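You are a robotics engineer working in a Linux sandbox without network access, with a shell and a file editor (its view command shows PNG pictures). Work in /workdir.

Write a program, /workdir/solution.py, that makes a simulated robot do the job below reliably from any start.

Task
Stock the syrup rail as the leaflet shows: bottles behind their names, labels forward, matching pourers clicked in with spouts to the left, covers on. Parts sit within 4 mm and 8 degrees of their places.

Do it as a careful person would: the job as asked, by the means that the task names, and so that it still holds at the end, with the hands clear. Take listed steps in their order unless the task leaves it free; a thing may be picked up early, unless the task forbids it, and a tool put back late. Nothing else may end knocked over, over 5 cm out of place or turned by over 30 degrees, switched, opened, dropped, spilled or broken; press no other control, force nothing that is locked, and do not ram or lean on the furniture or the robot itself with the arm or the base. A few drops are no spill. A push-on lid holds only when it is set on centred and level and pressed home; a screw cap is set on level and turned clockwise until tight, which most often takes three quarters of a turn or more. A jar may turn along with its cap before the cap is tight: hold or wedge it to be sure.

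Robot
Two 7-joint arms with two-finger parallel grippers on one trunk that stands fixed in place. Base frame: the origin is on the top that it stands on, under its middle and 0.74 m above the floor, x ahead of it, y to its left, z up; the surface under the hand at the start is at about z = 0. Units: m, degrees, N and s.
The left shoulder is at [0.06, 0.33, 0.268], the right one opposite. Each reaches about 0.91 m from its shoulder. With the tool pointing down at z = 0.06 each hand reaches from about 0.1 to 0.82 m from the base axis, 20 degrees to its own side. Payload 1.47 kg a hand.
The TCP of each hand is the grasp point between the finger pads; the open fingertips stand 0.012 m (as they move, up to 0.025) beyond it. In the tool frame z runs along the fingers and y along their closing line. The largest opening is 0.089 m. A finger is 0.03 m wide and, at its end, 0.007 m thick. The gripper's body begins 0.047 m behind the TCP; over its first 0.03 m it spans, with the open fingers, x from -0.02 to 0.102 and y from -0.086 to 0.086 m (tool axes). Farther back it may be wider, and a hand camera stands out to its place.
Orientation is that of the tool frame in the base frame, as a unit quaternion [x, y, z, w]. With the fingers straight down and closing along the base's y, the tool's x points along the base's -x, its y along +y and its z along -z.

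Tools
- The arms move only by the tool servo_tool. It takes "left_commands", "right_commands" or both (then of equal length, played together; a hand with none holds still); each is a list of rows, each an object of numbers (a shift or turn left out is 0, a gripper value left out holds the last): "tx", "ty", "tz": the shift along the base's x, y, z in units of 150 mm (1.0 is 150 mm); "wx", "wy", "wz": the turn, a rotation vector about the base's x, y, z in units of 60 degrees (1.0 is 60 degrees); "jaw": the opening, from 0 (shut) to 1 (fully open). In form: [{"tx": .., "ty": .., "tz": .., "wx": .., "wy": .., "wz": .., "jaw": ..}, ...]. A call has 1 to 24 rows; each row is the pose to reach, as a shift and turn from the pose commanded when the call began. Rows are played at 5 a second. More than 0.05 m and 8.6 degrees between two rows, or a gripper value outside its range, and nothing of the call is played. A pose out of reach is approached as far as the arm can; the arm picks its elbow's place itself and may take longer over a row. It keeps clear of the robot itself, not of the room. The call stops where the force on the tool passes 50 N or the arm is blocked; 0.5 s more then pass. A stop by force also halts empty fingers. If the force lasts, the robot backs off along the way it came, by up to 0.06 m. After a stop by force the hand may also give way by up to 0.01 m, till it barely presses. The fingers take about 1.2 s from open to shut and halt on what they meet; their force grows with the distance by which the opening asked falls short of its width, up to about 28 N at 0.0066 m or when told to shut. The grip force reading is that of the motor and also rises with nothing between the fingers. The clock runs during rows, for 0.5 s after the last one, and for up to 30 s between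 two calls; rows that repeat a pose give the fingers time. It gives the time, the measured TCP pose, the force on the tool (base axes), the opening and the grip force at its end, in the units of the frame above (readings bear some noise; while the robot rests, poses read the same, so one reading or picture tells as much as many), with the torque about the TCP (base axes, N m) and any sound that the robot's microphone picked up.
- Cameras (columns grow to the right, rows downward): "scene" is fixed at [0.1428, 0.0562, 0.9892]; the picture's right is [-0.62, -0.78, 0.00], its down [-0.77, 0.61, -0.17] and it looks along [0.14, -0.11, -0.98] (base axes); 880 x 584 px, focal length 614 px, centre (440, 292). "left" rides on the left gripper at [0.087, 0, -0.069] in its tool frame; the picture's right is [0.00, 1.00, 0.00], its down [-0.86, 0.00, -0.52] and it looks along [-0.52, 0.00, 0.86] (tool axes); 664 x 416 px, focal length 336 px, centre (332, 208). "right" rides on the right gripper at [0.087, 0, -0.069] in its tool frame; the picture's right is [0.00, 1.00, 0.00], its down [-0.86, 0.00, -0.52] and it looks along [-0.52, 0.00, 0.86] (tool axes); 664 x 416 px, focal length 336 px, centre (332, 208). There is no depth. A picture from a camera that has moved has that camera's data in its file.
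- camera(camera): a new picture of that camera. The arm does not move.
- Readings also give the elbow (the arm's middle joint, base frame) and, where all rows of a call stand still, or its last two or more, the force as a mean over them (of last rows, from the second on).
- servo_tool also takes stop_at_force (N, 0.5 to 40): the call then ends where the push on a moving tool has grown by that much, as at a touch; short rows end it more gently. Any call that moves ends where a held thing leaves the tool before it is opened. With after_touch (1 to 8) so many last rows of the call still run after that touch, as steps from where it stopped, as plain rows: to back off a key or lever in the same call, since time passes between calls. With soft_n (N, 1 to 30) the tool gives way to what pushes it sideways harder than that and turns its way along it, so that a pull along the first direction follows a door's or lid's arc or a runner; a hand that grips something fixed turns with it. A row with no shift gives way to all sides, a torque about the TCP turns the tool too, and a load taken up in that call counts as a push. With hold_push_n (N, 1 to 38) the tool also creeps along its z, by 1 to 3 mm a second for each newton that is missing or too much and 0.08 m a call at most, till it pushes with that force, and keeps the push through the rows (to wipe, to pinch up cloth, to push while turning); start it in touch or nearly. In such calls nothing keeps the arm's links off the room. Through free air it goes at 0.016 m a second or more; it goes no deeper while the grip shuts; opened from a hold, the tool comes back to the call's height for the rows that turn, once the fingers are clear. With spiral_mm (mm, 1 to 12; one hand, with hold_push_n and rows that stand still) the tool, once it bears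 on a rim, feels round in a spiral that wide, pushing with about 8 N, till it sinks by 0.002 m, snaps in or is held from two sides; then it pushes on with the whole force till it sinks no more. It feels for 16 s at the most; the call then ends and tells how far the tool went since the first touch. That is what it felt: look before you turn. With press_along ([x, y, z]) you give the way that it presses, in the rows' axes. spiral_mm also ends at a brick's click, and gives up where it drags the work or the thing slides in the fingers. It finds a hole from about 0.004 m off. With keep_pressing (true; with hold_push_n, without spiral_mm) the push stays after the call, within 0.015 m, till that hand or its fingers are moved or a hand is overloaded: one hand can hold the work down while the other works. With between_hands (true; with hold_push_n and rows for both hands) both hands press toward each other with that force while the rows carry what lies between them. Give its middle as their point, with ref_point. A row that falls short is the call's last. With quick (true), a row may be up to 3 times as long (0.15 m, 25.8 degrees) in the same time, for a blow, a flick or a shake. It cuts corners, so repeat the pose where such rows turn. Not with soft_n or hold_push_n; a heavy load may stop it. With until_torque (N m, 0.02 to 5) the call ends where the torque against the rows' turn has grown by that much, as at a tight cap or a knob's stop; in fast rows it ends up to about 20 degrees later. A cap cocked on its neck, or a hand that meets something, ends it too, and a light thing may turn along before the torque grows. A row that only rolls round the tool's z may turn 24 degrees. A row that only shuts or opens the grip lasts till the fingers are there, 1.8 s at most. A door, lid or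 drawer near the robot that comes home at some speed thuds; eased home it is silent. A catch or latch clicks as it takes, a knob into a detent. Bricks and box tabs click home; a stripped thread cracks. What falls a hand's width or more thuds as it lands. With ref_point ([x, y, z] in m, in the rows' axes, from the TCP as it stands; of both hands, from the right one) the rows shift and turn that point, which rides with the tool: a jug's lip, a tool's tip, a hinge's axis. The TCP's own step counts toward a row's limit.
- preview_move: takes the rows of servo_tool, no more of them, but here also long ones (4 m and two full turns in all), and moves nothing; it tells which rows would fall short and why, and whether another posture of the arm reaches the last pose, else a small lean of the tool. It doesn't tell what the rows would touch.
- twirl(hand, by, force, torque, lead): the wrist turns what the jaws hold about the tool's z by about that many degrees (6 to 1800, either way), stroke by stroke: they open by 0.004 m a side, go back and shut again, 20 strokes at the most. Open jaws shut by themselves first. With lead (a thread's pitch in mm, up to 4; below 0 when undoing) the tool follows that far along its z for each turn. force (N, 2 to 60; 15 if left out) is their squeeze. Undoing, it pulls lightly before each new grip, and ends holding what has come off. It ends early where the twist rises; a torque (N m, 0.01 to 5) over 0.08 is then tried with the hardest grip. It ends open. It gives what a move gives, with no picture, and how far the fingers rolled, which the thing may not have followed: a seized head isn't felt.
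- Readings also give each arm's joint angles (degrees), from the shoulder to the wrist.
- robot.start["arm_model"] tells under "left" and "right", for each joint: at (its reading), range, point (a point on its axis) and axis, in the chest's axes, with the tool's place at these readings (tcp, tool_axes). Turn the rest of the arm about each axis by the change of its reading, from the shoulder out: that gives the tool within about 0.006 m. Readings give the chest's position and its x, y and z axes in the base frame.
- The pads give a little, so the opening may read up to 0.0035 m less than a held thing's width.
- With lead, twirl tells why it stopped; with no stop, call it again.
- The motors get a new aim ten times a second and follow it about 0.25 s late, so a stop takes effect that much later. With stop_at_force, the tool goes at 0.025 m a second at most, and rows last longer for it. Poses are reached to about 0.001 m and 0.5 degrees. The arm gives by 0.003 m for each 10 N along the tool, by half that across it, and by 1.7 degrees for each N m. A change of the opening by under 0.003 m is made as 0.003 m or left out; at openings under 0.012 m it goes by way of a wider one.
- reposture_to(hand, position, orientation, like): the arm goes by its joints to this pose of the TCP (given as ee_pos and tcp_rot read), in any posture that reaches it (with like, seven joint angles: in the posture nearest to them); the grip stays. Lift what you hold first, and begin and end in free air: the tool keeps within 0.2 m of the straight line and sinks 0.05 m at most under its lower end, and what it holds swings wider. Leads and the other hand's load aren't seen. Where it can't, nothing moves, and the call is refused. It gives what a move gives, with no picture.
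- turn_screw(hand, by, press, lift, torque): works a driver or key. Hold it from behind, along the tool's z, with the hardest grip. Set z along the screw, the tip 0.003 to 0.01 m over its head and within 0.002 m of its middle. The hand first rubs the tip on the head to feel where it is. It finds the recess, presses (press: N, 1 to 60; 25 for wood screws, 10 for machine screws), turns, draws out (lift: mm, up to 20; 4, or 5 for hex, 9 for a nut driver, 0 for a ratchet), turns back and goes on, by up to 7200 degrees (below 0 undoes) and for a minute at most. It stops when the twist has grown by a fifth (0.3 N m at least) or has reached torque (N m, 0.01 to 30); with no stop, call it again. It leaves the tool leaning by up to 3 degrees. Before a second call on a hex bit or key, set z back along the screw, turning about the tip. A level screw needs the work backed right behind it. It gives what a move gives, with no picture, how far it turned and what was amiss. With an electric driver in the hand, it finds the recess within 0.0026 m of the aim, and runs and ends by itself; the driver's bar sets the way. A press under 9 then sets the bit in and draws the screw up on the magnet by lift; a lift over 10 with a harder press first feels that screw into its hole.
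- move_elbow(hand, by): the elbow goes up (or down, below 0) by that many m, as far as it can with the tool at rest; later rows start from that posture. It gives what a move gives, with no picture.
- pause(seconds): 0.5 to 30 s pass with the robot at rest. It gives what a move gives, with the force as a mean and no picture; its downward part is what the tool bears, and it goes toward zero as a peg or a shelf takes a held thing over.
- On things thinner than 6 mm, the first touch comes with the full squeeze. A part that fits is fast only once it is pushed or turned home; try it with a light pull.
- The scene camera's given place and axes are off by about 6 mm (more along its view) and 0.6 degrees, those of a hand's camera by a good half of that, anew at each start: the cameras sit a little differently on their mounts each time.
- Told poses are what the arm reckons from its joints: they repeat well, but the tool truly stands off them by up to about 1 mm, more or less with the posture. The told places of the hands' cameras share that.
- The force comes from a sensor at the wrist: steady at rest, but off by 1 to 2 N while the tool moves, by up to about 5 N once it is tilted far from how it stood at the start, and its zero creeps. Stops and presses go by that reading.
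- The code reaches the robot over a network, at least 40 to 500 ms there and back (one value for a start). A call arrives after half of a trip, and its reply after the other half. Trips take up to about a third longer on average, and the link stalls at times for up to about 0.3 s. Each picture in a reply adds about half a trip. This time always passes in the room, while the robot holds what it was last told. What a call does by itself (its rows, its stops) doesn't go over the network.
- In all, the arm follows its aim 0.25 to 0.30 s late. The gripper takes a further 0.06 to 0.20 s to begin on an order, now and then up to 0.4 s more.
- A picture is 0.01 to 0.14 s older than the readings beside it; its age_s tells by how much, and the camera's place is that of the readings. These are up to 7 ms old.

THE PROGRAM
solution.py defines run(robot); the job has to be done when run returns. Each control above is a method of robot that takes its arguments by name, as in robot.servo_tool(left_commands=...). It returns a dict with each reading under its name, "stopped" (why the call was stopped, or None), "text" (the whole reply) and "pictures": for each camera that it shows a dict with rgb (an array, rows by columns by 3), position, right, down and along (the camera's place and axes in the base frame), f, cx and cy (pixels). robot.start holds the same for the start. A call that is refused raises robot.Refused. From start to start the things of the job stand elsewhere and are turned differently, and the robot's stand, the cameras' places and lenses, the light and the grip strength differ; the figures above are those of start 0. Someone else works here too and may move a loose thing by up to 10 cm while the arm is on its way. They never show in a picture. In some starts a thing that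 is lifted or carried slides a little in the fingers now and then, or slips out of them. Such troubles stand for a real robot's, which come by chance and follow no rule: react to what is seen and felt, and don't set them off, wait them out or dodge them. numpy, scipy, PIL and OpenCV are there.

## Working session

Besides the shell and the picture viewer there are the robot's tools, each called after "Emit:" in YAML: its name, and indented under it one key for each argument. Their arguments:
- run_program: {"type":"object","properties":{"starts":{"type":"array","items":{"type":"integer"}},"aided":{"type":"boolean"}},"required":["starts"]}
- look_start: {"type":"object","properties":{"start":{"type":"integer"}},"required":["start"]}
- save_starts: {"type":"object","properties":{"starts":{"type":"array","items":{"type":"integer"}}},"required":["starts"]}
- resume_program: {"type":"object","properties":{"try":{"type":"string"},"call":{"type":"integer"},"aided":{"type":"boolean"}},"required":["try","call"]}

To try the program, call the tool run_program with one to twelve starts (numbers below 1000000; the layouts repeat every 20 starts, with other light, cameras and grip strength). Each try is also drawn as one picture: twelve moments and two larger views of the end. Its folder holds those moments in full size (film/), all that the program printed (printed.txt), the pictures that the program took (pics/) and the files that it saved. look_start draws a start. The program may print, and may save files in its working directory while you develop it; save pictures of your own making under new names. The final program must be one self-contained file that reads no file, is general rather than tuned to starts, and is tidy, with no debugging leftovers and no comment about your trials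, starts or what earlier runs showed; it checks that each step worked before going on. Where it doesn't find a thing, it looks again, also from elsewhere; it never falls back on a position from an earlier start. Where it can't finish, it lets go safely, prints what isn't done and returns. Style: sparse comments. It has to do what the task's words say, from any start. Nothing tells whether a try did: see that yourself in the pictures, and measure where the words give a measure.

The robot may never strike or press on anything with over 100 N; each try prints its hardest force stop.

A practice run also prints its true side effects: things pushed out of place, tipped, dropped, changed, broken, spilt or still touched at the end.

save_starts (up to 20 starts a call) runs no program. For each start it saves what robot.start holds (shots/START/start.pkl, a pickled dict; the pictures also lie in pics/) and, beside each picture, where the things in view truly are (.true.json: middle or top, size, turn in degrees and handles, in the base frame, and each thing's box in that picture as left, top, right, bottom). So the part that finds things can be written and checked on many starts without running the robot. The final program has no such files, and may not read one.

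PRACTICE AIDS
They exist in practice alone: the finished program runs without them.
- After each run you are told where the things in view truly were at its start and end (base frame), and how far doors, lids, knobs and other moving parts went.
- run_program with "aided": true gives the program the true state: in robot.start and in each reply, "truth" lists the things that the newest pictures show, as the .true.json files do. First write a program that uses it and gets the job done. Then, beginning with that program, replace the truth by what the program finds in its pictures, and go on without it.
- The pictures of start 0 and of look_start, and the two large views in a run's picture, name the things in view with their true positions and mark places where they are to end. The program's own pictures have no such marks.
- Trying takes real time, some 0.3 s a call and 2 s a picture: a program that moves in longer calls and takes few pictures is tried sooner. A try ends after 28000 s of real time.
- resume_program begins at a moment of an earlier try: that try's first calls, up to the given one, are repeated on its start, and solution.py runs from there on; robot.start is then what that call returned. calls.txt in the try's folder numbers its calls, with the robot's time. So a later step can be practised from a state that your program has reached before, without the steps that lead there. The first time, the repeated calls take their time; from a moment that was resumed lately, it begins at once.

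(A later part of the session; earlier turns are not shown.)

```bash
cd /workdir; cat src/m1.py
```

```text
SHOULDER = np.array([0.06, 0.33, 0.268])
FULL_OPENING, OPENING = 0.0888, 0.046
PAD = 0.012
TWIST_LIMIT, WRIST_REACH = 152, 0.618
TRAVEL, MARGIN = 0.27, 0.012
LEANS = np.arange(0, 45, 2)

# A pose is x, y, z of the middle of the pads, the heading of the camera's side of the hand,
# the fingers' lean toward that side, and their sway across it.
# Spheres (x, y, z, radius) round the open hand, in tool axes from the middle of the pads:
HAND = np.array([(0, 0, -0.105, 0.042), (0, 0, -0.15, 0.047), (0, 0, -0.2, 0.055), (0, 0, -0.26, 0.075),
                 (-0.045, 0, -0.125, 0.03), (0.087, 0, -0.081, 0.023), (0.06, 0, -0.115, 0.025)]
                + [(x, side * (OPENING / 2 + y), z, radius) for side in (-1, 1) for x, y, z, radius in
                   [(0, 0.023, -0.072, 0.02), (0, 0.015, -0.04, 0.018), (-0.009, 0.006, -0.017, 0.009),
                    (0.009, 0.006, -0.017, 0.009), (-0.009, 0.003, 0.006, 0.007), (0.009, 0.003, 0.006, 0.007)]])
# Posts (x, y, radius, top) round the robot's own shoulders and camera mast.
TRUNK = [(0.06, 0.33, 0.09, 0.4), (0.06, -0.33, 0.09, 0.4), (0.02, 0.0, 0.06, 1.0)]


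class Setback(Exception):
    """A step did not go as expected."""


def tool_axes(poses):
    return Rotation.from_euler('ZYX', poses[..., 3:] * [1, -1, 1] + [0, 0, 180], degrees=True).as_matrix()


def outward(position):
    return bearing(position[:2] - SHOULDER[:2])


def shifted(pose, by, turn=0.0):
    return pose + np.r_[by, turn, 0, 0]


def at_height(pose, height):
    return np.r_[pose[:2], height, pose[3:]]


def posed(position, heading, leans=LEANS):
    """The pose with the first of these leans that the wrist reaches, or None."""
    twist = wrap(heading - outward(position))
    poses = np.array([[*position, outward(position) + twist, lean, 0] for lean in leans])
    fingers = tool_axes(poses)[:, :, 2]
    arm = position - (0.247 + PAD) * fingers - SHOULDER
    along = (arm * fingers).sum(axis=1)
    across = np.linalg.norm(np.cross(arm, fingers), axis=1) - 0.076
    reached = poses[np.hypot(along, across) <= WRIST_REACH]
    return reached[0] if len(reached) and abs(twist) <= TWIST_LIMIT else None


def raised(pose, height=TRAVEL):
    """A pose brought up to a height, or as near to it as leaning further allows."""
    heading = outward(pose) + np.clip(pose[3] - outward(pose), 1 - TWIST_LIMIT, TWIST_LIMIT - 1)
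    higher = (posed(np.r_[pose[:2], z], heading, LEANS[LEANS > pose[4] - 1.5])
              for z in np.arange(height, pose[2] + 0.002, -0.01))
    return next((stop for stop in higher if stop is not None), pose)


def clearance(poses, posts):
    """The open hand's least distance from upright posts over some poses."""
    centres = (poses[:, None, :3] + HAND[:, :3] @ tool_axes(poses).transpose(0, 2, 1))[:, :, None]
    aside = np.linalg.norm(centres[..., :2] - posts[:, :2], axis=-1) - posts[:, 2]
    above = centres[..., 2] - posts[:, 3]
    gaps = np.hypot(np.maximum(aside, 0), np.maximum(above, 0)) + np.minimum(np.maximum(aside, above), 0)
    return float((gaps - HAND[:, 3:]).min())


def route(start, goal, corners, radius, posts):
    """A short, clear way between posts for a round thing, by two of the corners at most; None if there is none."""
    points = np.vstack([start, goal, corners])[:, :2]
    offsets, spans = (posts[:, :2] - points[:, None])[:, None], (points - points[:, None])[:, :, None]
    lengths = np.linalg.norm(spans, axis=-1)
    shares = np.clip((offsets * spans).sum(axis=-1) / (lengths ** 2 + 1e-12), 0, 1)
    gaps = np.linalg.norm(offsets - shares[..., None] * spans, axis=-1) - posts[:, 2] - radius
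    blocked = (gaps < np.minimum(gaps[0, 0] - 0.001, 0.6 * MARGIN)).any(axis=-1)
    tight = np.maximum(1.5 * MARGIN - gaps.min(axis=-1), 0)
    costs = (lengths[..., 0] + 0.02 + 8 * tight) * (lengths[..., 0] > 0) + 10 * blocked
    totals = costs[0][:, None] + costs + costs[1]
    best = np.unravel_index(np.argmin(totals), totals.shape)
    return [points[i] for i in dict.fromkeys(best) if i > 1] + [points[1]] if totals.min() < 10 else None


def row(shift, turn):
    return dict(zip(('tx', 'ty', 'tz', 'wx', 'wy', 'wz'), map(float, [*shift / 0.15, *turn / 60])))


def park_right_arm(robot):
    """Fold the right arm up over its shoulder, out of the left one's way."""
    start, goal = np.array(robot.start['right_ee_pos']), np.array([0.52, -0.27, 0.38])
    turn = outward(start * [1, -1, 1]) - outward(goal * [1, -1, 1])
    robot.servo_tool(right_commands=[dict(row(share * (goal - start), share * turn * UP), jaw=0.25)
                                     for share in np.linspace(0.1, 1, 12)])
    robot.move_elbow(hand='right', by=0.25)

    joints, model = [95, 4, -87, 50, 0, 45, 0], robot.start['arm_model']['right']
    position, axes = np.array(model['tcp']), Rotation.from_matrix(np.transpose(model['tool_axes']))
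    for angle, at, point, axis in reversed(list(zip(joints, model['at'], model['point'], model['axis']))):
        swing = Rotation.from_rotvec(np.array(axis) * (angle - at), degrees=True)
        position, axes = point + swing.apply(position - point), swing * axes
    reply = robot.reposture_to(hand='right', position=(position + SHOULDER[2] * UP).tolist(),
                               orientation=axes.as_quat().tolist(), like=joints)
    if reply['right_ee_pos'][2] < 0.7:
        raise Setback('the right arm did not get out of the way')


class Arm:
    """The left arm; pose is what it was last told, position where the pads are."""

    def __init__(self, robot):
        self.robot = robot
        self.read(robot.start, resync=True)

    def read(self, reply, resync=False):
        axes = Rotation.from_quat(reply['left_tcp_rot'])
        self.position = reply['left_ee_pos'] + axes.apply(PAD * UP)
        self.width, self.push = reply['left_grip_width'], reply['left_force'][2]
        if resync or reply['stopped'] or 'out of reach' in reply['text']:
            heading, pitch, roll = axes.as_euler('ZYX', degrees=True)
            near = outward(self.position) + reply['left_joint angles'][6]
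            self.pose = np.r_[self.position, near + wrap(heading - near), -pitch, wrap(roll - 180)]
        return reply

    def rows(self, poses):
        poses = np.vstack([self.pose, poses])
        axes = tool_axes(poses)
        tcps = poses[:, :3] - PAD * axes[:, :, 2]
        turns = Rotation.from_matrix(axes @ axes[0].T).as_rotvec(degrees=True)
        for before, turn in zip(turns, turns[1:]):
            if np.linalg.norm(turn - before) > 180:
                turn *= 1 - 360 / np.linalg.norm(turn)
        return [row(tcp - tcps[0], turn) for tcp, turn in zip(tcps[1:], turns[1:])]

    def reaches(self, stops):
        stops = [self.pose] + stops
        poses = [np.linspace(a, b, 24 // (len(stops) - 1) + 1)[1:] for a, b in zip(stops, stops[1:])]
        return 'every row is in reach' in self.robot.preview_move(left_commands=self.rows(np.vstack(poses)))['text']

    def play(self, poses, **options):
        reply = self.robot.servo_tool(left_commands=self.rows(poses), **options)
        self.pose = poses[-1]
        return self.read(reply)

    def move(self, pose, step=0.04):
        change = pose - self.pose
        count = int(np.ceil(max(np.linalg.norm(change[:3]) / step, abs(change[3:]).sum() / 8) - 0.02))
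        if not count:
            return
        shares = np.r_[0.4, 1:count, count - 0.4, count] / count if count > 2 else np.arange(1, count + 1) / count
        for poses in np.array_split(self.pose + shares[:, None] * change, len(shares) // 23 + 1):
            reply = self.play(poses)
            if reply['stopped'] or np.linalg.norm(self.position - poses[-1, :3]) > 0.004:
                self.read(reply, resync=True)
                raise Setback(reply['stopped'] or 'the arm fell short')

    def lower(self, height, force):
        """Go down to a height; tells whether a touch ended that early."""
        count = int(np.clip(np.ceil((self.pose[2] - height) / 0.01), 1, 24))
        poses = np.linspace(self.pose, at_height(self.pose, height), count + 1)[1:]
        return bool(self.play(poses, stop_at_force=force)['stopped'])

    def jaws(self, opening):
        self.read(self.robot.servo_tool(left_commands=[{'jaw': opening / FULL_OPENING}]))

    def weigh(self):
        self.read(self.robot.pause(seconds=0.5))
        return self.push

    def press(self, limit):
        """Push straight down, harder and harder; tells whether something clicked."""
        start, unloaded, clicked = self.position, self.push, False
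        for _ in range(40):
            reply = self.play(shifted(self.pose, np.r_[(start - self.position)[:2], -0.002])[None])
            clicked = any(sound in str(reply.get('heard')) for sound in ('snap', 'click'))
            if clicked or reply['stopped'] or self.push - unloaded > limit or start[2] - self.position[2] > 0.01:
                break
        DEV.say('    press', _, round(self.push - unloaded, 1), (self.position - start) * 1e3, reply.get('heard'))  #DEV
        self.play(np.linspace(self.pose, np.r_[start[:2], self.position[2], self.pose[3:]], 3)[1:])
        return clicked
```

```bash
cd /workdir; head -c 29000 src/j1.py
```

```text
TRIES = 4
OVERVIEWS = [(0.38, -0.06, 0.39, 0), (0.34, -0.1, 0.37, -90), (0.42, 0.08, 0.39, -20), (0.26, -0.06, 0.39, 190)]


class Thing:
    def __init__(self, shape, syrup, foot):
        self.shape, self.syrup, self.foot = shape, syrup, foot
        self.views = []

    def posts(self):
        return [(*self.foot[:2], radius, self.foot[2] + top) for radius, top in self.shape.bulk]

    def hides(self, point, eye):
        line = np.linspace(point, eye, 60)
        return any(np.any((apart(line, self.foot) < radius) & (line[:, 2] < top)) for _, _, radius, top in self.posts())

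    def replaces(self, other):
        if self.syrup and (self.shape, self.syrup) == (other.shape, other.syrup):
            return True
        return np.linalg.norm(self.foot - other.foot) < 0.022


class Job:
    def __init__(self, robot):
        self.robot, self.arm = robot, Arm(robot)
        self.mount, self.rail, self.slots = np.zeros(6), None, None
        self.things, self.placed, self.doubted = [], {}, []
        self.held, self.origin = None, None

    def look(self):
        return View(self.robot.camera(camera='left')['pictures']['left'], self.mount)

    def remember(self, thing):
        self.things = [other for other in self.things if not thing.replaces(other)] + [thing]

    def posts(self, without=None):
        posts = TRUNK + [post for thing in self.things if thing not in (without, self.held) for post in thing.posts()]
        if self.rail:
            posts += [(*self.rail.at(back, left)[:2], 0.014, RAIL_TOP)
                      for back in (-0.021, 0.021) for left in np.linspace(-0.136, 0.136, 14)]
            # The leaflet leans back behind the rail.
            posts += [(*self.rail.at(10 + back, 0)[:2], 10, top)
                      for back, top in ((0.125, 0.05), (0.145, 0.1), (0.165, 0.17), (0.19, 0.27))]
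        return np.array(posts)

    def way(self, pose):
        """The stops on a clear way to a pose: straight, or else over everything."""
        if clearance(np.linspace(self.arm.pose, pose, 24), self.posts()) > MARGIN:
            return [pose]
        return [raised(self.arm.pose), raised(pose), pose]

    def travel(self, pose):
        for stop in self.way(pose):
            self.arm.move(stop)

    def choose(self, position, wish, gripped=None, depth=0.0, aside=0.0, leans=LEANS):
        """A pose at a position, headed near a wish, with room and reach for the hand down to a depth."""
        posts, options, refused = self.posts(gripped), [], []
        for turn in np.arange(-180, 180, 5):
            pose = posed(position + aside * unit(wish + turn), wish + turn, leans)
            if pose is not None and raised(pose)[2] > TRAVEL - 0.003:
                low = shifted(pose, -depth * UP)
                room = clearance(np.vstack([np.linspace(low, pose, 3), np.linspace(pose, raised(pose), 5)]), posts)
                if room > -0.003:
                    options.append((abs(turn) + 2 * pose[4] + 15000 * max(MARGIN - room, 0), pose, low))
        for _, pose, low in sorted(options, key=lambda option: option[0]):
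            if all(abs(pose[3] - heading) > 14 for heading in refused):
                if self.arm.reaches(self.way(pose) + [low]):
                    DEV.say('    choose', pose, 'wish', round(wrap(wish)), 'room', round(clearance(np.linspace(low, pose, 3), posts) * 1e3), refused) if depth or refused else 0  #DEV
                    return pose
                refused.append(pose[3])
        raise Setback('the hand has no room or reach')

    def look_from(self, position, heading):
        """A view from a position, or from as near to it as the arm gets; None if it has no way there."""
        for pull in np.arange(0, 0.35, 0.02):
            pose = posed(position - pull * unit(outward(position)), heading, [0])
            if pose is not None:
                if clearance(pose[None], self.posts()) < MARGIN or not self.arm.reaches(self.way(pose)):
                    break
                self.travel(pose)
                return self.look()
        return None

    def overviews(self):
        views = (self.look_from(np.array(pose[:3]), pose[3]) for pose in OVERVIEWS)
        return (view for view in views if view)

    def survey(self, view, shape):
        """The loose things of a shape in a view, the likeliest first."""
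        found = []
        for syrup in [s for s in SYRUPS if (shape.name, s) not in self.placed] if shape.tint else [None]:
            hits = [(fit - 0.3 * any(apart(foot, place) < 0.01 for place in self.doubted), foot)
                    for fit, foot in search(view, shape, self.rail.middle, syrup) if fit > shape.least_fit
                    and not any(thing.hides(foot + 0.03 * UP, view.position) for thing in self.placed.values())]
            found += [(fit, Thing(shape, syrup, foot))
                      for fit, foot in sorted(hits, key=lambda hit: -hit[0])[:1 if syrup else 4]]
        for _, thing in found:
            self.remember(thing)
        DEV.survey(found, self)  #DEV
        return [thing for _, thing in found]

    def prepare(self):
        """Clear the right arm away, find the rail, calibrate the camera on it and read its names."""
        for heading in (self.arm.pose[3], -60):
            self.arm.move(np.array([0.4, 0.12, 0.39, heading, 0, 0]))
        self.arm.jaws(OPENING)
        park_right_arm(self.robot)
        for overview in self.overviews():
            rail, fit = find_rail(overview)
            DEV.say('rail', rail.middle, rail.turn, fit)  #DEV
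            if fit > 0.6:
                break
        else:
            raise Setback('the rail was not found')
        views = [overview]
        for back, left, height, heading in ((0, 0.08, 0.28, 0), (0, -0.06, 0.28, -90), (-0.07, 0, 0.3, 190)):
            views.append(self.look_from(np.r_[rail.at(back, left)[:2], height], rail.turn + heading))
        views = [view for view in views if view]
        self.mount, self.rail = calibrate(views, rail)
        DEV.calibrated(self, views)  #DEV
        self.slots = self.rail.names(views[-1])
        for left in (0.05, -0.05):
            if not self.slots:
                view = self.look_from(self.rail.at(-0.09, left) + 0.22 * UP, self.rail.turn + 200)
                self.slots = view and self.rail.names(view)
        if not self.slots:
            raise Setback('the names on the rail could not be read')
        for shape in (BOTTLE, POURER, COVER):
            self.survey(overview, shape)

    def find(self, shape, syrup):
        """Look for a loose thing round where it was last seen, then over the whole board."""
        def wanted(things):
            return [thing for thing in things if thing.shape is shape and thing.syrup in (syrup, None)
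                    and thing not in self.placed.values()]

        known = [thing.foot for thing in wanted(self.things)]
        near = np.r_[np.mean(known or [self.rail.middle], axis=0)[:2], 0.31]
        nearby = (self.look_from(near + 0.03 * unit(heading), heading)
                  for heading in outward(near) + np.array([-45, 50, 135, -130]))
        for view in chain(nearby, self.overviews()):
            found = wanted(self.survey(view, shape)) if view else []
            if found:
                return found[0]
        raise Setback(f'the {shape.name} was not found')

    def observe(self, thing, heading, aside=0.0):
        """Take one more view of a thing from just above it, and correct its place."""
        shape, first = thing.shape, not thing.views
        self.travel(self.choose(thing.foot + (shape.bulk[-1][1] + 0.04) * UP, heading, aside=aside))
        thing.views.append(self.look())
        reach, depths = (0.01, (-0.012, -0.006, 0, 0.006)) if first else (0.003, (-0.003, 0, 0.003))
        foot, _ = locate(thing.views, shape, thing.foot, reach, depths)
        DEV.located('observe', thing, foot, likeness(thing.views[-1:], shape, foot), self)  #DEV
        if likeness(thing.views[-1:], shape, foot) < shape.least_fit - (0 if first else 0.14):
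            self.doubted.append(thing.foot)
            raise Setback(f'the {shape.name} is not where it was expected')
        thing.foot = foot

    def inspect(self, thing):
        """Two fresh views of a thing that stands in the rail."""
        thing.views = []
        for heading in sorted(self.rail.turn + np.array([-205, -125]), key=lambda h: abs(h - self.arm.pose[3])):
            self.observe(thing, heading, aside=0.02)

    def label(self, bottle):
        """The bearing of a bottle's label, looking from more sides till an end of it shows."""
        for side in (1, -1, 1):
            angle, ends = label_bearing(bottle.views, bottle.foot)
            if ends and len(bottle.views) > 1:
                break
            self.observe(bottle, angle + side * (-45 if wrap(angle - outward(bottle.foot)) > 0 else 45))
        return label_bearing(bottle.views, bottle.foot)[0]

    def label_error(self, bottle):
        return DEV.angle('label', bottle, wrap(self.rail.turn + 180 - self.label(bottle)))  #DEV
        return wrap(self.rail.turn + 180 - self.label(bottle))

    def bottle_error(self, pourer):
        """The label's error, as the views of the pourer on that bottle show it."""
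        angle, ends = label_bearing(pourer.views, np.r_[pourer.foot[:2], BOTTLE.seat])
        DEV.angle(f'label{ends}', self.placed['bottle', pourer.syrup], wrap(self.rail.turn + 180 - angle))  #DEV
        return wrap(self.rail.turn + 180 - angle) if ends else 0.0

    def spout_error(self, pourer):
        return DEV.angle('spout', pourer, wrap(self.rail.turn + 90 - spout_bearing(pourer.views, pourer.foot)[0]))  #DEV
        return wrap(self.rail.turn + 90 - spout_bearing(pourer.views, pourer.foot)[0])

    def grip(self, thing, wish):
        arm, shape = self.arm, thing.shape
        depth = shape.bulk[-1][1] + 0.03 - shape.pinch
        self.travel(self.choose(thing.foot + (shape.pinch + depth) * UP, wish, thing, depth))
        if arm.lower(thing.foot[2] + shape.pinch, 5):
            raise Setback(f'the fingers met something beside the {shape.name}')
        foot, fit = locate([self.look()], shape, thing.foot, 0.005, free_height=False)
        DEV.located('around', thing, foot, fit, self)  #DEV
        if fit < 0.3 or apart(foot, thing.foot) > 0.004:
            raise Setback(f'the {shape.name} is not between the fingers')
        arm.jaws(0)
        if abs(arm.width - shape.width) > 0.004:
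            raise Setback(f'the fingers did not close on the {shape.name}')

    def check_grip(self):
        if abs(self.arm.width - self.held.shape.width) > 0.005:
            raise Setback(f'the {self.held.shape.name} slipped out of the fingers')

    def release(self, thing):
        self.arm.jaws(OPENING)
        self.held = None
        self.arm.move(raised(self.arm.pose, thing.foot[2] + thing.shape.bulk[-1][1] + 0.03), step=0.02)

    def lane(self, goal):
        """A low way for a held bottle, as its foot's height and the corners.

        Should it slip, its fall is short, but long enough to clear the fingers, which would drag it over.
        """
        posts, start = self.posts(), self.arm.position
        corners = [self.rail.at(back, left) for back in (-0.15, -0.12, -0.095, -0.078, -0.069, -0.04)
                   for left in np.arange(-0.28, 0.2, 0.02)]
        gate = goal - max((goal - self.rail.middle) @ self.rail.back + 0.076, 0) * self.rail.back
        for height, end in ((BOARD_TOP + 0.035, gate), (RAIL_TOP + 0.025, goal)):
            if start[2] < height + BOTTLE.pinch + 0.02:
                way = route(start, end, corners, BOTTLE.bulk[0][0], posts[posts[:, 3] > height - 0.008])
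                if way:
                    return height, way
        return 0.18, [goal[:2]]

    def low_stops(self, goal):
        """Stops that take a small thing just over the other loose ones to the free board in front of its place."""
        posts, start = self.posts(), raised(self.arm.pose, self.held.shape.bulk[-1][1] + 0.028 + self.held.shape.pinch)
        lefts = (np.array([start[:3], goal]) - self.rail.middle) @ self.rail.left
        least = min(clearance(start[None], posts) - 0.002, MARGIN)
        for back, twist in product((-0.12, -0.14, -0.16), (start[3] - outward(start), 0, -30, 30)):
            corners = [self.rail.at(back, left) for left in np.clip(lefts, -0.19, 0.19)]
            stops = [start] + [np.r_[corner[:2], start[2], outward(corner) + twist, start[4:]] for corner in corners]
            poses = np.vstack([np.linspace(a, b, 12) for a, b in zip(stops, stops[1:] + [raised(stops[-1])])])
            if clearance(poses, posts) > least and self.arm.reaches(stops):
                return stops
        return []

    def carry(self, pose):
        """Take what the hand holds to a pose: a bottle between the others, and all else over them."""
        arm, shape = self.arm, self.held.shape
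        if shape is not BOTTLE and arm.pose[2] < 0.15 < pose[2]:
            for stop in DEV.echo('    low', self.low_stops(pose[:3])):  #DEV
                arm.move(stop, step=0.025)
                self.check_grip()
        height, way = self.lane(pose[:3]) if shape is BOTTLE else (0.24, [pose[:2]])
        DEV.say('    route', np.array(way).ravel(), height)  #DEV
        height += shape.pinch
        over, twist = raised(pose, height), arm.pose[3] - outward(arm.pose)
        stops = [raised(arm.pose, height)]
        stops += [np.r_[corner, height, outward(corner) + twist, over[4:]] for corner in way]
        for stop in stops + [np.r_[way[-1], height, over[3:]], np.r_[way[-1], over[2:]], over, pose]:
            arm.move(stop, step=0.025)
            self.check_grip()

    def aim(self, syrup):
        """Line the held thing up over its place; gives the pads' height when it is home."""
        arm, shape, view = self.arm, self.held.shape, self.look()
        foot, fit = locate_held(view, shape, arm.position, arm.pose[3])
        DEV.located('held', self.held, foot, fit, self); DEV.inhand(self, foot)  #DEV
        if fit < 0.3:
            raise Setback(f'the {shape.name} is not straight in the fingers')
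        if shape is BOTTLE:
            empty = [self.slots[s] for s in SYRUPS if s != syrup and (shape.name, s) not in self.placed]
            rail = refit_rail([view], self.rail, empty, (3, 2))
            place, fit = rail.hole(self.slots[syrup]), rail.fit(view, empty)
        else:
            base = self.base(shape, syrup)
            place, fit = locate([view], base.shape, base.foot, 0.003, free_height=False)
        DEV.say('    target', (place - self.place(shape, syrup))[:2] * 1e3, round(fit, 2), 'shift', (place - foot)[:2] * 1e3)  #DEV
        if fit < 0.25:
            raise Setback(f'the place for the {shape.name} is not where it was expected')
        home = shape.seat + arm.position[2] - foot[2]
        arm.move(shifted(arm.pose, np.r_[(place - foot)[:2], 0]), step=0.005)
        return home

    def base(self, shape, syrup):
        return self.placed[BOTTLE.name if shape is POURER else POURER.name, syrup]

    def place(self, shape, syrup):
        spot = self.rail.hole(self.slots[syrup]) if shape is BOTTLE else self.base(shape, syrup).foot
        return np.r_[spot[:2], shape.seat]

    def set_down(self, syrup):
        """Lower the held thing into its place, feeling for the opening if it lands on the rim."""
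        arm, shape = self.arm, self.held.shape
        above = arm.pose[2]
        for feel in (False, False, True):
            home = self.aim(syrup)
            touched = arm.lower(home - 0.008, 5)
            DEV.say('    down', touched, round((arm.position[2] - home) * 1e3, 1), arm.push, arm.width)  #DEV
            self.check_grip()
            if feel and arm.position[2] > home + 0.006:
                arm.read(self.robot.servo_tool(left_commands=[{}] * 3, hold_push_n=8, spiral_mm=4,
                                               press_along=[0, 0, -1]), resync=True)
                arm.lower(home - 0.008, 3)
            if touched and arm.position[2] < home + 0.006:
                return
            arm.move(at_height(arm.pose, above), step=0.02)
        raise Setback(f'the {shape.name} did not go into its place')

    def transfer(self, thing, syrup):
        shape, place = thing.shape, self.place(thing.shape, syrup)
        self.observe(thing, self.arm.pose[3])
        if shape is BOTTLE:
            turn = self.label_error(thing)
        else:
            self.observe(thing, outward(thing.foot) + (40 if self.arm.pose[3] < outward(thing.foot) else -40))
            turn = self.spout_error(thing) if shape is POURER else outward(place) - outward(thing.foot)
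        # Share the turn between the two ends of the wrist's range.
        self.grip(thing, outward(thing.foot) - wrap(turn - outward(place) + outward(thing.foot)) / 2)
        self.held, self.origin = thing, self.arm.pose
        above = np.r_[place[:2], shape.entry + shape.pinch + 0.025]
        pose = self.choose(above, self.origin[3] + turn, thing if shape is BOTTLE else self.base(shape, syrup),
                           above[2] - shape.seat - shape.pinch, leans=self.origin[4:5])
        self.arm.move(shifted(self.arm.pose, 0.025 * UP), step=0.0125)
        self.carry(pose)
        self.set_down(syrup)
        thing.foot = place
        self.release(thing)

    def covered(self, place):
        """Whether a cover shows at a place; being clear, it may do so from one side only."""
        for heading in (-125, -60, -205):
            self.travel(self.choose(place + 0.095 * UP, self.rail.turn + heading, aside=0.02))
            fit = locate([self.look()], SEATED_COVER, place, 0.002, free_height=False)[1]
            DEV.say('    covered', round(fit, 2))  #DEV
            if fit > 0.45:
                return True
        return False

    def arrived(self, shape, syrup):
        """Whether a thing is seen to sit in its place."""
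        place = self.place(shape, syrup)
        thing = Thing(shape, syrup, place)
        if shape is COVER:
            seen = self.covered(place)
        else:
            try:
                self.inspect(thing)
                seen = np.linalg.norm(thing.foot - place) < 0.0045
            except Setback:
                seen = False
        if seen:
            self.remember(thing)
            self.placed[shape.name, syrup] = thing
        return seen

    def bring(self, shape, syrup):
        if self.origin is not None and self.arrived(shape, syrup):
            return
        self.transfer(self.find(shape, syrup), syrup)
        if not self.arrived(shape, syrup):
            raise Setback(f'the {shape.name} does not sit in its place')

    def turn(self, thing, error, tolerance):
        """Turn a thing where it stands till its error is within a tolerance."""
        if len(thing.views) < 2:
            self.inspect(thing)
        for _ in range(TRIES):
            by = error(thing)
            if abs(by) <= tolerance:
                return
            thing.views = []
            self.grip(thing, outward(thing.foot) + np.clip(-60, -140 - min(by, 0), 140 - max(by, 0)))
            self.arm.move(shifted(self.arm.pose, np.zeros(3), by))
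            self.release(thing)
            self.inspect(thing)
        raise Setback(f'the {thing.shape.name} did not turn to its bearing')

    def click(self, pourer):
        arm = self.arm
        self.turn(pourer, lambda thing: self.spout_error(thing) - self.bottle_error(thing), 3)
        pourer.views = []
        self.grip(pourer, self.rail.turn - 90)
        unloaded = arm.push
        clicked = arm.press(42)
        if not clicked:
            # A pourer that is fast lifts its bottle.
            arm.move(shifted(arm.pose, 0.006 * UP), step=0.003)
            clicked = unloaded - arm.weigh() > 2
            arm.lower(arm.pose[2] - 0.01, 5)
        self.release(pourer)
        if not clicked:
            raise Setback('the pourer did not click in')

    def stand_up(self):
        """Hold a pourer that hangs by its spout upright, low over a free part of the board."""
        arm, loose = self.arm, np.array([thing.foot for thing in self.things if thing is not self.held])
        spot = max((self.rail.at(-0.135, left) for left in (0, 0.06, -0.06)),
                   key=lambda spot: min(apart(loose, spot).min(), 0.12))
        arm.move(raised(arm.pose, 0.29), step=0.02)
        for height in (0.29, 0.11):
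            arm.move(np.r_[spot[:2], height, outward(spot), 0, 0], step=0.02)
        foot, fit = locate([self.look()], POURER, arm.position - POURER.pinch * UP, 0.012,
                           np.arange(-0.036, -0.008, 0.006), free_height=False)
        sway = -np.degrees(np.arctan2((foot - arm.position) @ unit(arm.pose[3] + 90), 0.025))
        DEV.located('hanging', self.held, foot, fit, self); DEV.say('    sway', sway)  #DEV
        if fit > 0.35:
            arm.move(np.r_[arm.pose[:5], sway])
        DEV.shot(self.held)  #DEV

    def recover(self):
        """Set down what the hand still holds, open it and rise."""
        arm, thing = self.arm, self.held
        for _ in range(2):
            with suppress(Setback):
                if thing and abs(arm.width - thing.shape.width) < 0.005:
                    self.carry(shifted(self.origin, 0.025 * UP))
                elif thing and thing.shape is POURER and arm.width > 0.002:
                    self.stand_up()
                break
        if thing:
            if arm.width > 0.002:
                arm.lower(BOARD_TOP + 0.02, 5)
            thing.foot = np.r_[arm.position[:2], thing.shape.rest]
        arm.jaws(OPENING)
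        self.held = None
        with suppress(Setback):
            arm.move(raised(arm.pose), step=0.02)

    def retry(self, step, *arguments):
        for _ in range(TRIES):
            try:
                return step(*arguments)
            except (Setback, self.robot.Refused) as setback:
                reason = str(setback)
                DEV.say('SETBACK', reason, 'width', self.arm.width, self.arm.pose); held = self.held; DEV.shot(held)  #DEV
                self.recover()
                DEV.shot(held)  #DEV
        raise Setback(reason)

    def stock(self, shape, syrup):
        DEV.step(self, shape, syrup)  #DEV
        self.doubted, self.origin = [], None
        self.retry(self.bring, shape, syrup)
        thing = self.placed[shape.name, syrup]
        if shape is BOTTLE:
            self.retry(self.turn, thing, self.label_error, 3)
        elif shape is POURER:
            self.retry(self.click, thing)
            # Once clicked in, the pourer turns its bottle along.
            self.retry(self.turn, thing, lambda thing: (self.spout_error(thing) + self.bottle_error(thing)) / 2, 3)


def run(robot):
    job = Job(robot)
    steps = [(shape, syrup) for shape in (BOTTLE, POURER, COVER) for syrup in SYRUPS]
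    try:
        job.prepare()
        while steps:
            job.stock(*steps[0])
            steps.pop(0)
        job.travel(posed(np.array([0.36, 0.3, 0.33]), -60))
    except (Setback, robot.Refused) as setback:
        with suppress(Setback, robot.Refused):
            job.recover()
        print(f'Stopped because {setback}. Not done:', ', '.join(f'{syrup} {shape.name}' for shape, syrup in steps))
```

```bash
cd /workdir; cat src/dev.py; cat src/x_drop.py; cat dsx.py; cat t.py; cat ed.py; ls runs | tail -50
```

```text
import pickle, traceback, time as _time
np.set_printoptions(suppress=True, precision=3, linewidth=220)
PN = dict(honey='yellow', grenadine='red', mint='green', violet='purple')


class Dev:
    def __init__(s):
        s.out = open('log.txt', 'w'); s.log = []; s.truth = []; s.time = 0; s.bias = np.zeros(3); s.all = {}; s.job = None; s.calls = 0
    def say(s, *a):
        print(*a, file=s.out, flush=True)
    def echo(s, tag, v):
        s.say(tag, np.array(v)[:, [0, 1, 3]].ravel() if len(v) else v); return v
    def step(s, job, shape, syrup):
        s.say('==', shape.name, syrup, s.time, 'call', s.calls)
        T = lambda t: (t.shape.name, t.syrup, t.foot)
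        pickle.dump(dict(mount=job.mount, rail=(*job.rail.middle[:2], job.rail.turn), slots=job.slots, bias=s.bias, things=[T(t) for t in job.things if t not in job.placed.values()],
                         placed={k: T(t) for k, t in job.placed.items()}), open(f'state_{shape.name}_{syrup}.pkl', 'wb'))
    def restore(s, job, path):
        D = pickle.load(open(path, 'rb')); S = dict(bottle=BOTTLE, pourer=POURER, cover=COVER)
        job.mount, job.rail, job.slots, s.bias = D['mount'], Rail(*D['rail']), D['slots'], D['bias']
        job.things = [Thing(S[a], b, c) for a, b, c in D['things']]
        job.placed = {k: Thing(S[a], b, c) for k, (a, b, c) in D['placed'].items()}
        job.things += list(job.placed.values())
    def wrap(s, robot):
        s.robot = robot
        class P:
            start = robot.start; Refused = robot.Refused
            def __getattr__(p, n):
                def call(**k):
                    r = getattr(robot, n)(**k); s.calls += 1
                    s.time = r.get('time', s.time)
                    if n == 'camera':
                        s.truth = r.get('truth', [])
                        for t in s.truth: s.all[t['name']] = t
                        s.log.append(dict(tag='', what=None, side=k['camera'], pic={a: b for a, b in r['pictures'][k['camera']].items() if a != 'rgb'}, truth=s.truth, pos=s.job and s.job.arm.position, pose=s.job and s.job.arm.pose))
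                    else:
                        extra = [l[:200] for l in r['text'].split('\n') if not l.startswith(('left', 'right', 'chest', 'time')) and l.strip()]
                        extra = [l for l in extra if 'as much as' not in l and 'every row' not in l and 'force on the tool ch' not in l and 'snap' not in l and not l.startswith('head ')]
                        if extra and n != 'preview_move': s.say('      !', s.calls, n, extra)
                        if 'left_joint angles' in r and abs(r['left_joint angles'][6]) > 168: s.say('      j7', r['left_joint angles'])
                    return r
                return call
        return P()
    def shot(s, thing=None):
        s.job.robot.camera(camera='scene')
        if thing:
            name = {'bottle': f'small {thing.syrup} bottle', 'pourer': f'{PN.get(thing.syrup)} pourer', 'cover': 'dust cover'}[thing.shape.name]
            s.say('    SHOT', s.calls, [(t['centre'], t['yaw'], t['tilt']) for t in s.truth if t['name'] == name])
    def true(s, thing, foot=None):
        name = {'bottle': f'small {thing.syrup} bottle', 'pourer': f'{PN.get(thing.syrup)} pourer', 'cover': 'dust cover'}[thing.shape.name]
        foot = thing.foot if foot is None else foot
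        L = [(np.array([*t['centre'][:2], t['foot_top_z'][0]]) + s.bias, t) for t in s.truth if t['name'] == name]
        return min(L, key=lambda e: np.linalg.norm(e[0] - foot)) if L else (None, None)
    def calibrated(s, job, views):
        t = s.all.get('syrup rail')
        if t: s.bias = np.r_[job.rail.middle[:2] - t['centre'][:2], 0]
        s.say('calib', job.mount[:3] * 1e3, np.degrees(job.mount[3:]), 'bias', s.bias * 1e3, 'turn', round(job.rail.turn, 2), [round(job.rail.fit(v), 2) for v in views], s.time)
    def survey(s, found, job):
        s.log[-1]['tag'] = s.log[-1]['tag'] or 'survey'
        o = []
        for fit, thing in found:
            f, t = s.true(thing)
            o.append(f'{thing.syrup or ""} {fit:.2f}' + (f' e{apart(f, thing.foot) * 1e3:.0f}' if t else f' {thing.foot[:2]}'))
        s.say('  survey', o)
    def located(s, tag, thing, foot, fit, job):
        s.log[-1].update(tag=tag, shape=thing.shape.name, syrup=thing.syrup, foot=foot, fit=fit)
        f, t = s.true(thing, foot)
        s.say(f'    {tag:8s} #{len(s.log)} c{s.calls} h{job.arm.pose[3]:.0f} l{job.arm.pose[4]:.0f} fit {fit:.2f}', foot * 1e3, *(('err', np.round((foot - f) * 1e3, 1), 'tilt', t['tilt']) if t else ()))
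    def inhand(s, job, foot):
        f, t = s.true(job.held, foot); a = job.arm; A = np.array([unit(a.pose[3]), unit(a.pose[3] + 90), UP]); e = a.position - job.held.shape.pinch * UP
        s.say('    slide est', A @ (foot - e) * 1e3, *(('true', A @ (f - e) * 1e3, 'tilt', t['tilt']) if t else ()))
    def angle(s, kind, thing, by):
        f, t = s.true(thing)
        s.say(f'    {kind} by {by:.1f}', *(('true', round(wrap(-90 - t['yaw']), 1), 'err', round(wrap(by + 90 + t['yaw']), 1)) if t else ()))
        return by
    def final(s):
        s.job.robot.camera(camera='scene'); T = s.truth
        s.job.robot.camera(camera='left')
        T = T + [t for t in s.truth if all(np.linalg.norm(np.array(t['centre']) - u['centre']) > .003 for u in T)]
        r = s.all.get('syrup rail')
        if not r: return
        s.say('FINAL rail', r['centre'], r['yaw'], 'time', s.time, 'calls', s.calls)
        for t in T:
            if 'bottle' in t['name'] or t['name'].endswith('pourer') or 'cover' in t['name']:
                d = (np.array(t['centre']) - r['centre']) * 1e3
                s.say('FINAL', t['name'], round(d[0]), round(d[1]), t['foot_top_z'], 'yaw', round(wrap(t['yaw'] + 90)), 'tilt', t['tilt'])


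DEV = Dev()
_run, _init = run, Job.__init__
def _init2(self, robot):
    _init(self, robot); DEV.job = self
Job.__init__ = _init2
def run(robot):
    try:
        _run(DEV.wrap(robot))
        DEV.final()
    except BaseException:
        DEV.say(traceback.format_exc()); raise
    finally:
        pickle.dump(dict(log=DEV.log, mount={'left': DEV.job.mount}, bias={'left': DEV.bias}), open('log.pkl', 'wb'))


def snaps(job, thing, rng):
    job.robot.pause(seconds=2)
    job.arm.move(raised(job.arm.pose))
    near = job.arm.position
    name = {'bottle': f'small {thing.syrup} bottle', 'pourer': f'{PN.get(thing.syrup)} pourer', 'cover': 'dust cover'}[thing.shape.name]
    v = job.look_from(np.r_[near[:2], 0.33], outward(near) + rng.uniform(-100, 100))
    DEV.log[-1].update(tag='far', shape=thing.shape.name, syrup=thing.syrup, foot=near)
    L = [t for t in DEV.truth if t['name'] == name and not any(apart(t['centre'], o.foot) < 0.006 for o in job.things if o is not thing)]
    if not L:
        DEV.say('LOST'); return
    t = min(L, key=lambda t: apart(t['centre'], near)); c = np.array(t['centre'])
    DEV.log[-1].update(foot=c)
    DEV.say('DROP', name, near, t)
    thing.foot = np.r_[c[:2], 0.012]
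    for turn in (-50, 40):
        try:
            job.travel(job.choose(np.r_[c[:2], 0.11 if thing.shape is not BOTTLE else 0.13], outward(c) + turn + rng.uniform(-30, 30), thing))
            job.look(); DEV.log[-1].update(tag='close', shape=thing.shape.name, syrup=thing.syrup, foot=c)
        except Setback as s:
            DEV.say('no close view', s)
    return c


def drop(job, shape, syrup, spot, height, tilt, rng):
    thing = min((t for t in job.things if t.shape is shape and t.syrup == syrup and not getattr(t, 'done', 0)), key=lambda t: t.foot[0])
    thing.done = 1
    job.observe(thing, job.arm.pose[3]); job.observe(thing, outward(thing.foot))
    job.grip(thing, outward(thing.foot))
    job.held = thing
    job.arm.move(shifted(job.arm.pose, 0.025 * UP), step=0.0125)
    lean = job.arm.pose[4]
    pose = np.r_[spot[:2], max(height + shape.pinch, 0.12), outward(spot) + rng.uniform(-60, 60), lean, 0]
    if shape is BOTTLE:
        job.arm.move(raised(job.arm.pose, 0.3)); job.arm.move(at_height(pose, 0.3)); job.arm.move(pose)
    else:
        job.carry(at_height(pose, 0.28)); 
    job.arm.move(pose + [0, 0, 0, 0, tilt, 0])
    job.arm.jaws(OPENING); job.held = None
    DEV.say('dropping', shape.name, round(height, 2), round(tilt))
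    snaps(job, thing, rng)


def _run(robot):
    job = Job(robot)
    rng = np.random.default_rng(int(robot.start['pictures']['left']['rgb'].sum()))
    job.prepare()
    for syrup in SYRUPS:
        job.stock(BOTTLE, syrup)
    spots = [job.rail.at(b + rng.uniform(-.01, .01), l) for b, l in ((-0.12, 0.1), (-0.17, 0.03), (-0.12, -0.05), (-0.15, -0.13), (-0.22, -0.05), (-0.1, -0.2), (-0.2, 0.15), (-0.11, 0.02))]
    spots = [spots[i] for i in rng.permutation(8)]
    list(job.survey(v, s) for v in [job.look_from(job.rail.at(-0.05, -0.15) + 0.27 * UP, -60)] for s in [COVER])
    for (shape, syrup), spot in zip([(POURER, s) for s in SYRUPS] + [(COVER, None)] * 4, spots):
        try:
            drop(job, shape, syrup, spot, rng.uniform(0.09, 0.24), rng.choice([0, 0, 10, 25]), rng)
        except (Setback, ValueError) as s:
            DEV.say('SETBACK', s); job.arm.jaws(OPENING); job.held = None; job.arm.move(raised(job.arm.pose))
    for v in job.overviews():
        DEV.log[-1].update(tag='over')
from ds import *
import cv2,time,os
for n in ('v1','v2','m1'): exec(open(f'src/{n}.py').read())
SH=dict(bottle=BOTTLE,pourer=POURER,cover=COVER)
PN=dict(honey='yellow',grenadine='red',mint='green',violet='purple')
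OLD=['008_start3','008_start8','009_start1','009_start2','011_start28','011_start43','011_start9','011_start20','011_start11','011_start25']
def load(runs):
    A=[]
    for r in runs:
        for d in sorted(glob.glob('runs/'+r)):
            try: A+=load_run(d)
            except Exception as e: print(d,repr(e))
    return A
def tr(e,name=None):
    if name is None and 'shape' in e:
        name={'bottle':f"small {e['syrup']} bottle",'pourer':f"{PN.get(e['syrup'])} pourer",'cover':'dust cover'}[e['shape']]
    name=name or e['what'] or 'dust cover'; L=[t for t in e['truth'] if t['name']==name]
    if not L: return None
    return min(L,key=lambda t:np.linalg.norm(np.array(t['centre'])-e.get('foot',e['pos'])))
def foot(e,t):
    return np.array([*t['centre'][:2],t['foot_top_z'][0]])+e['bias']
def view(e): return View(pic(e),e['mount'])
def crop(v,c,s,k,pts=None,pts2=None):
    u,w=v.pixels(c); M=np.array([[k,0,s*k/2-u*k],[0,k,s*k/2-w*k]])
    im=np.uint8(np.clip(cv2.warpAffine(v.image,M,(int(s*k),int(s*k)),flags=cv2.INTER_CUBIC),0,255))
    for P,col in ((pts,(255,0,255)),(pts2,(0,255,255))):
        if P is not None:
            for p in v.pixels(P)@M[:,:2].T+M[:,2]: cv2.circle(im,(int(round(p[0])),int(round(p[1]))),1,col,-1)
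    return im
from dsx import *
from itertools import product
exec(open('src/v3.py').read())
A=load(['026*'])
G={}
for e in A:
    if e['tag']=='close' and tr(e) and tr(e)['tilt']>10: G.setdefault((e['run'],tuple(e['foot'])),[]).append(e)
ims=[]
for k,L in G.items():
    e=L[0]; t=tr(e); c=np.array(t['centre'])+e['bias']; V=[view(x) for x in L]; F=FALLEN[e['shape']]
    surf=0.012 if c[2]>0.0195 else 0
    t0=time.time(); hub,axis,fit=locate_fallen(V,F,np.r_[c[:2],surf+F.girth/2],0.016 if e['shape']=='pourer' else 0.008)
    mid=hub+axis*((0.035 if e['shape']=='pourer' else 0.027)-F.hub)
    print(e['run'][-3:],e['shape'],'fit %.2f'%fit,[round(float(fallen_likeness([v],F,hub,axis)),2) for v in V],'tilt',round(np.degrees(np.arccos(axis[2]))),t['tilt'],'az-yaw',round(wrap(bearing(axis)-t['yaw'])),'err',(mid-c)*1e3,'z',round(hub[2],4),'%.1fs'%(time.time()-t0))
    for v in V: ims.append(crop(v,c,170,1.2,hub+contour(F,v.position-hub,axis,F.girth/20)[0],np.array([hub+axis*.04])))
sheet(ims[:42],7,'v/a.png')
def sub(path,*pairs):
    s=open(path).read()
    for a,b in zip(pairs[::2],pairs[1::2]):
        assert s.count(a)==1,(s.count(a),a)
        s=s.replace(a,b)
    open(path,'w').write(s)
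def cut(path,a,b,new):
    s=open(path).read(); i=s.index(a); j=s.index(b,i+1)
    open(path,'w').write(s[:i]+new+s[j:])
018_start123
018_start124
018_start128
018_start131
018_start9
019_start23
019_start25
019_start28
019_start29
019_start31
019_start32
019_start33
019_start36
019_start38
019_start39
020_start105
021_start110
022_start200
022_start201
022_start202
022_start203
022_start204
022_start205
022_start206
022_start207
022_start208
022_start209
022_start210
022_start211
023_start207
024_start207
025_start207
026_start220
026_start222
026_start224
026_start227
026_start229
026_start231
027_start207
027_start211
027_start212
027_start213
027_start214
027_start215
027_start216
027_start217
027_start218
027_start219
027_start229
027_start240
```

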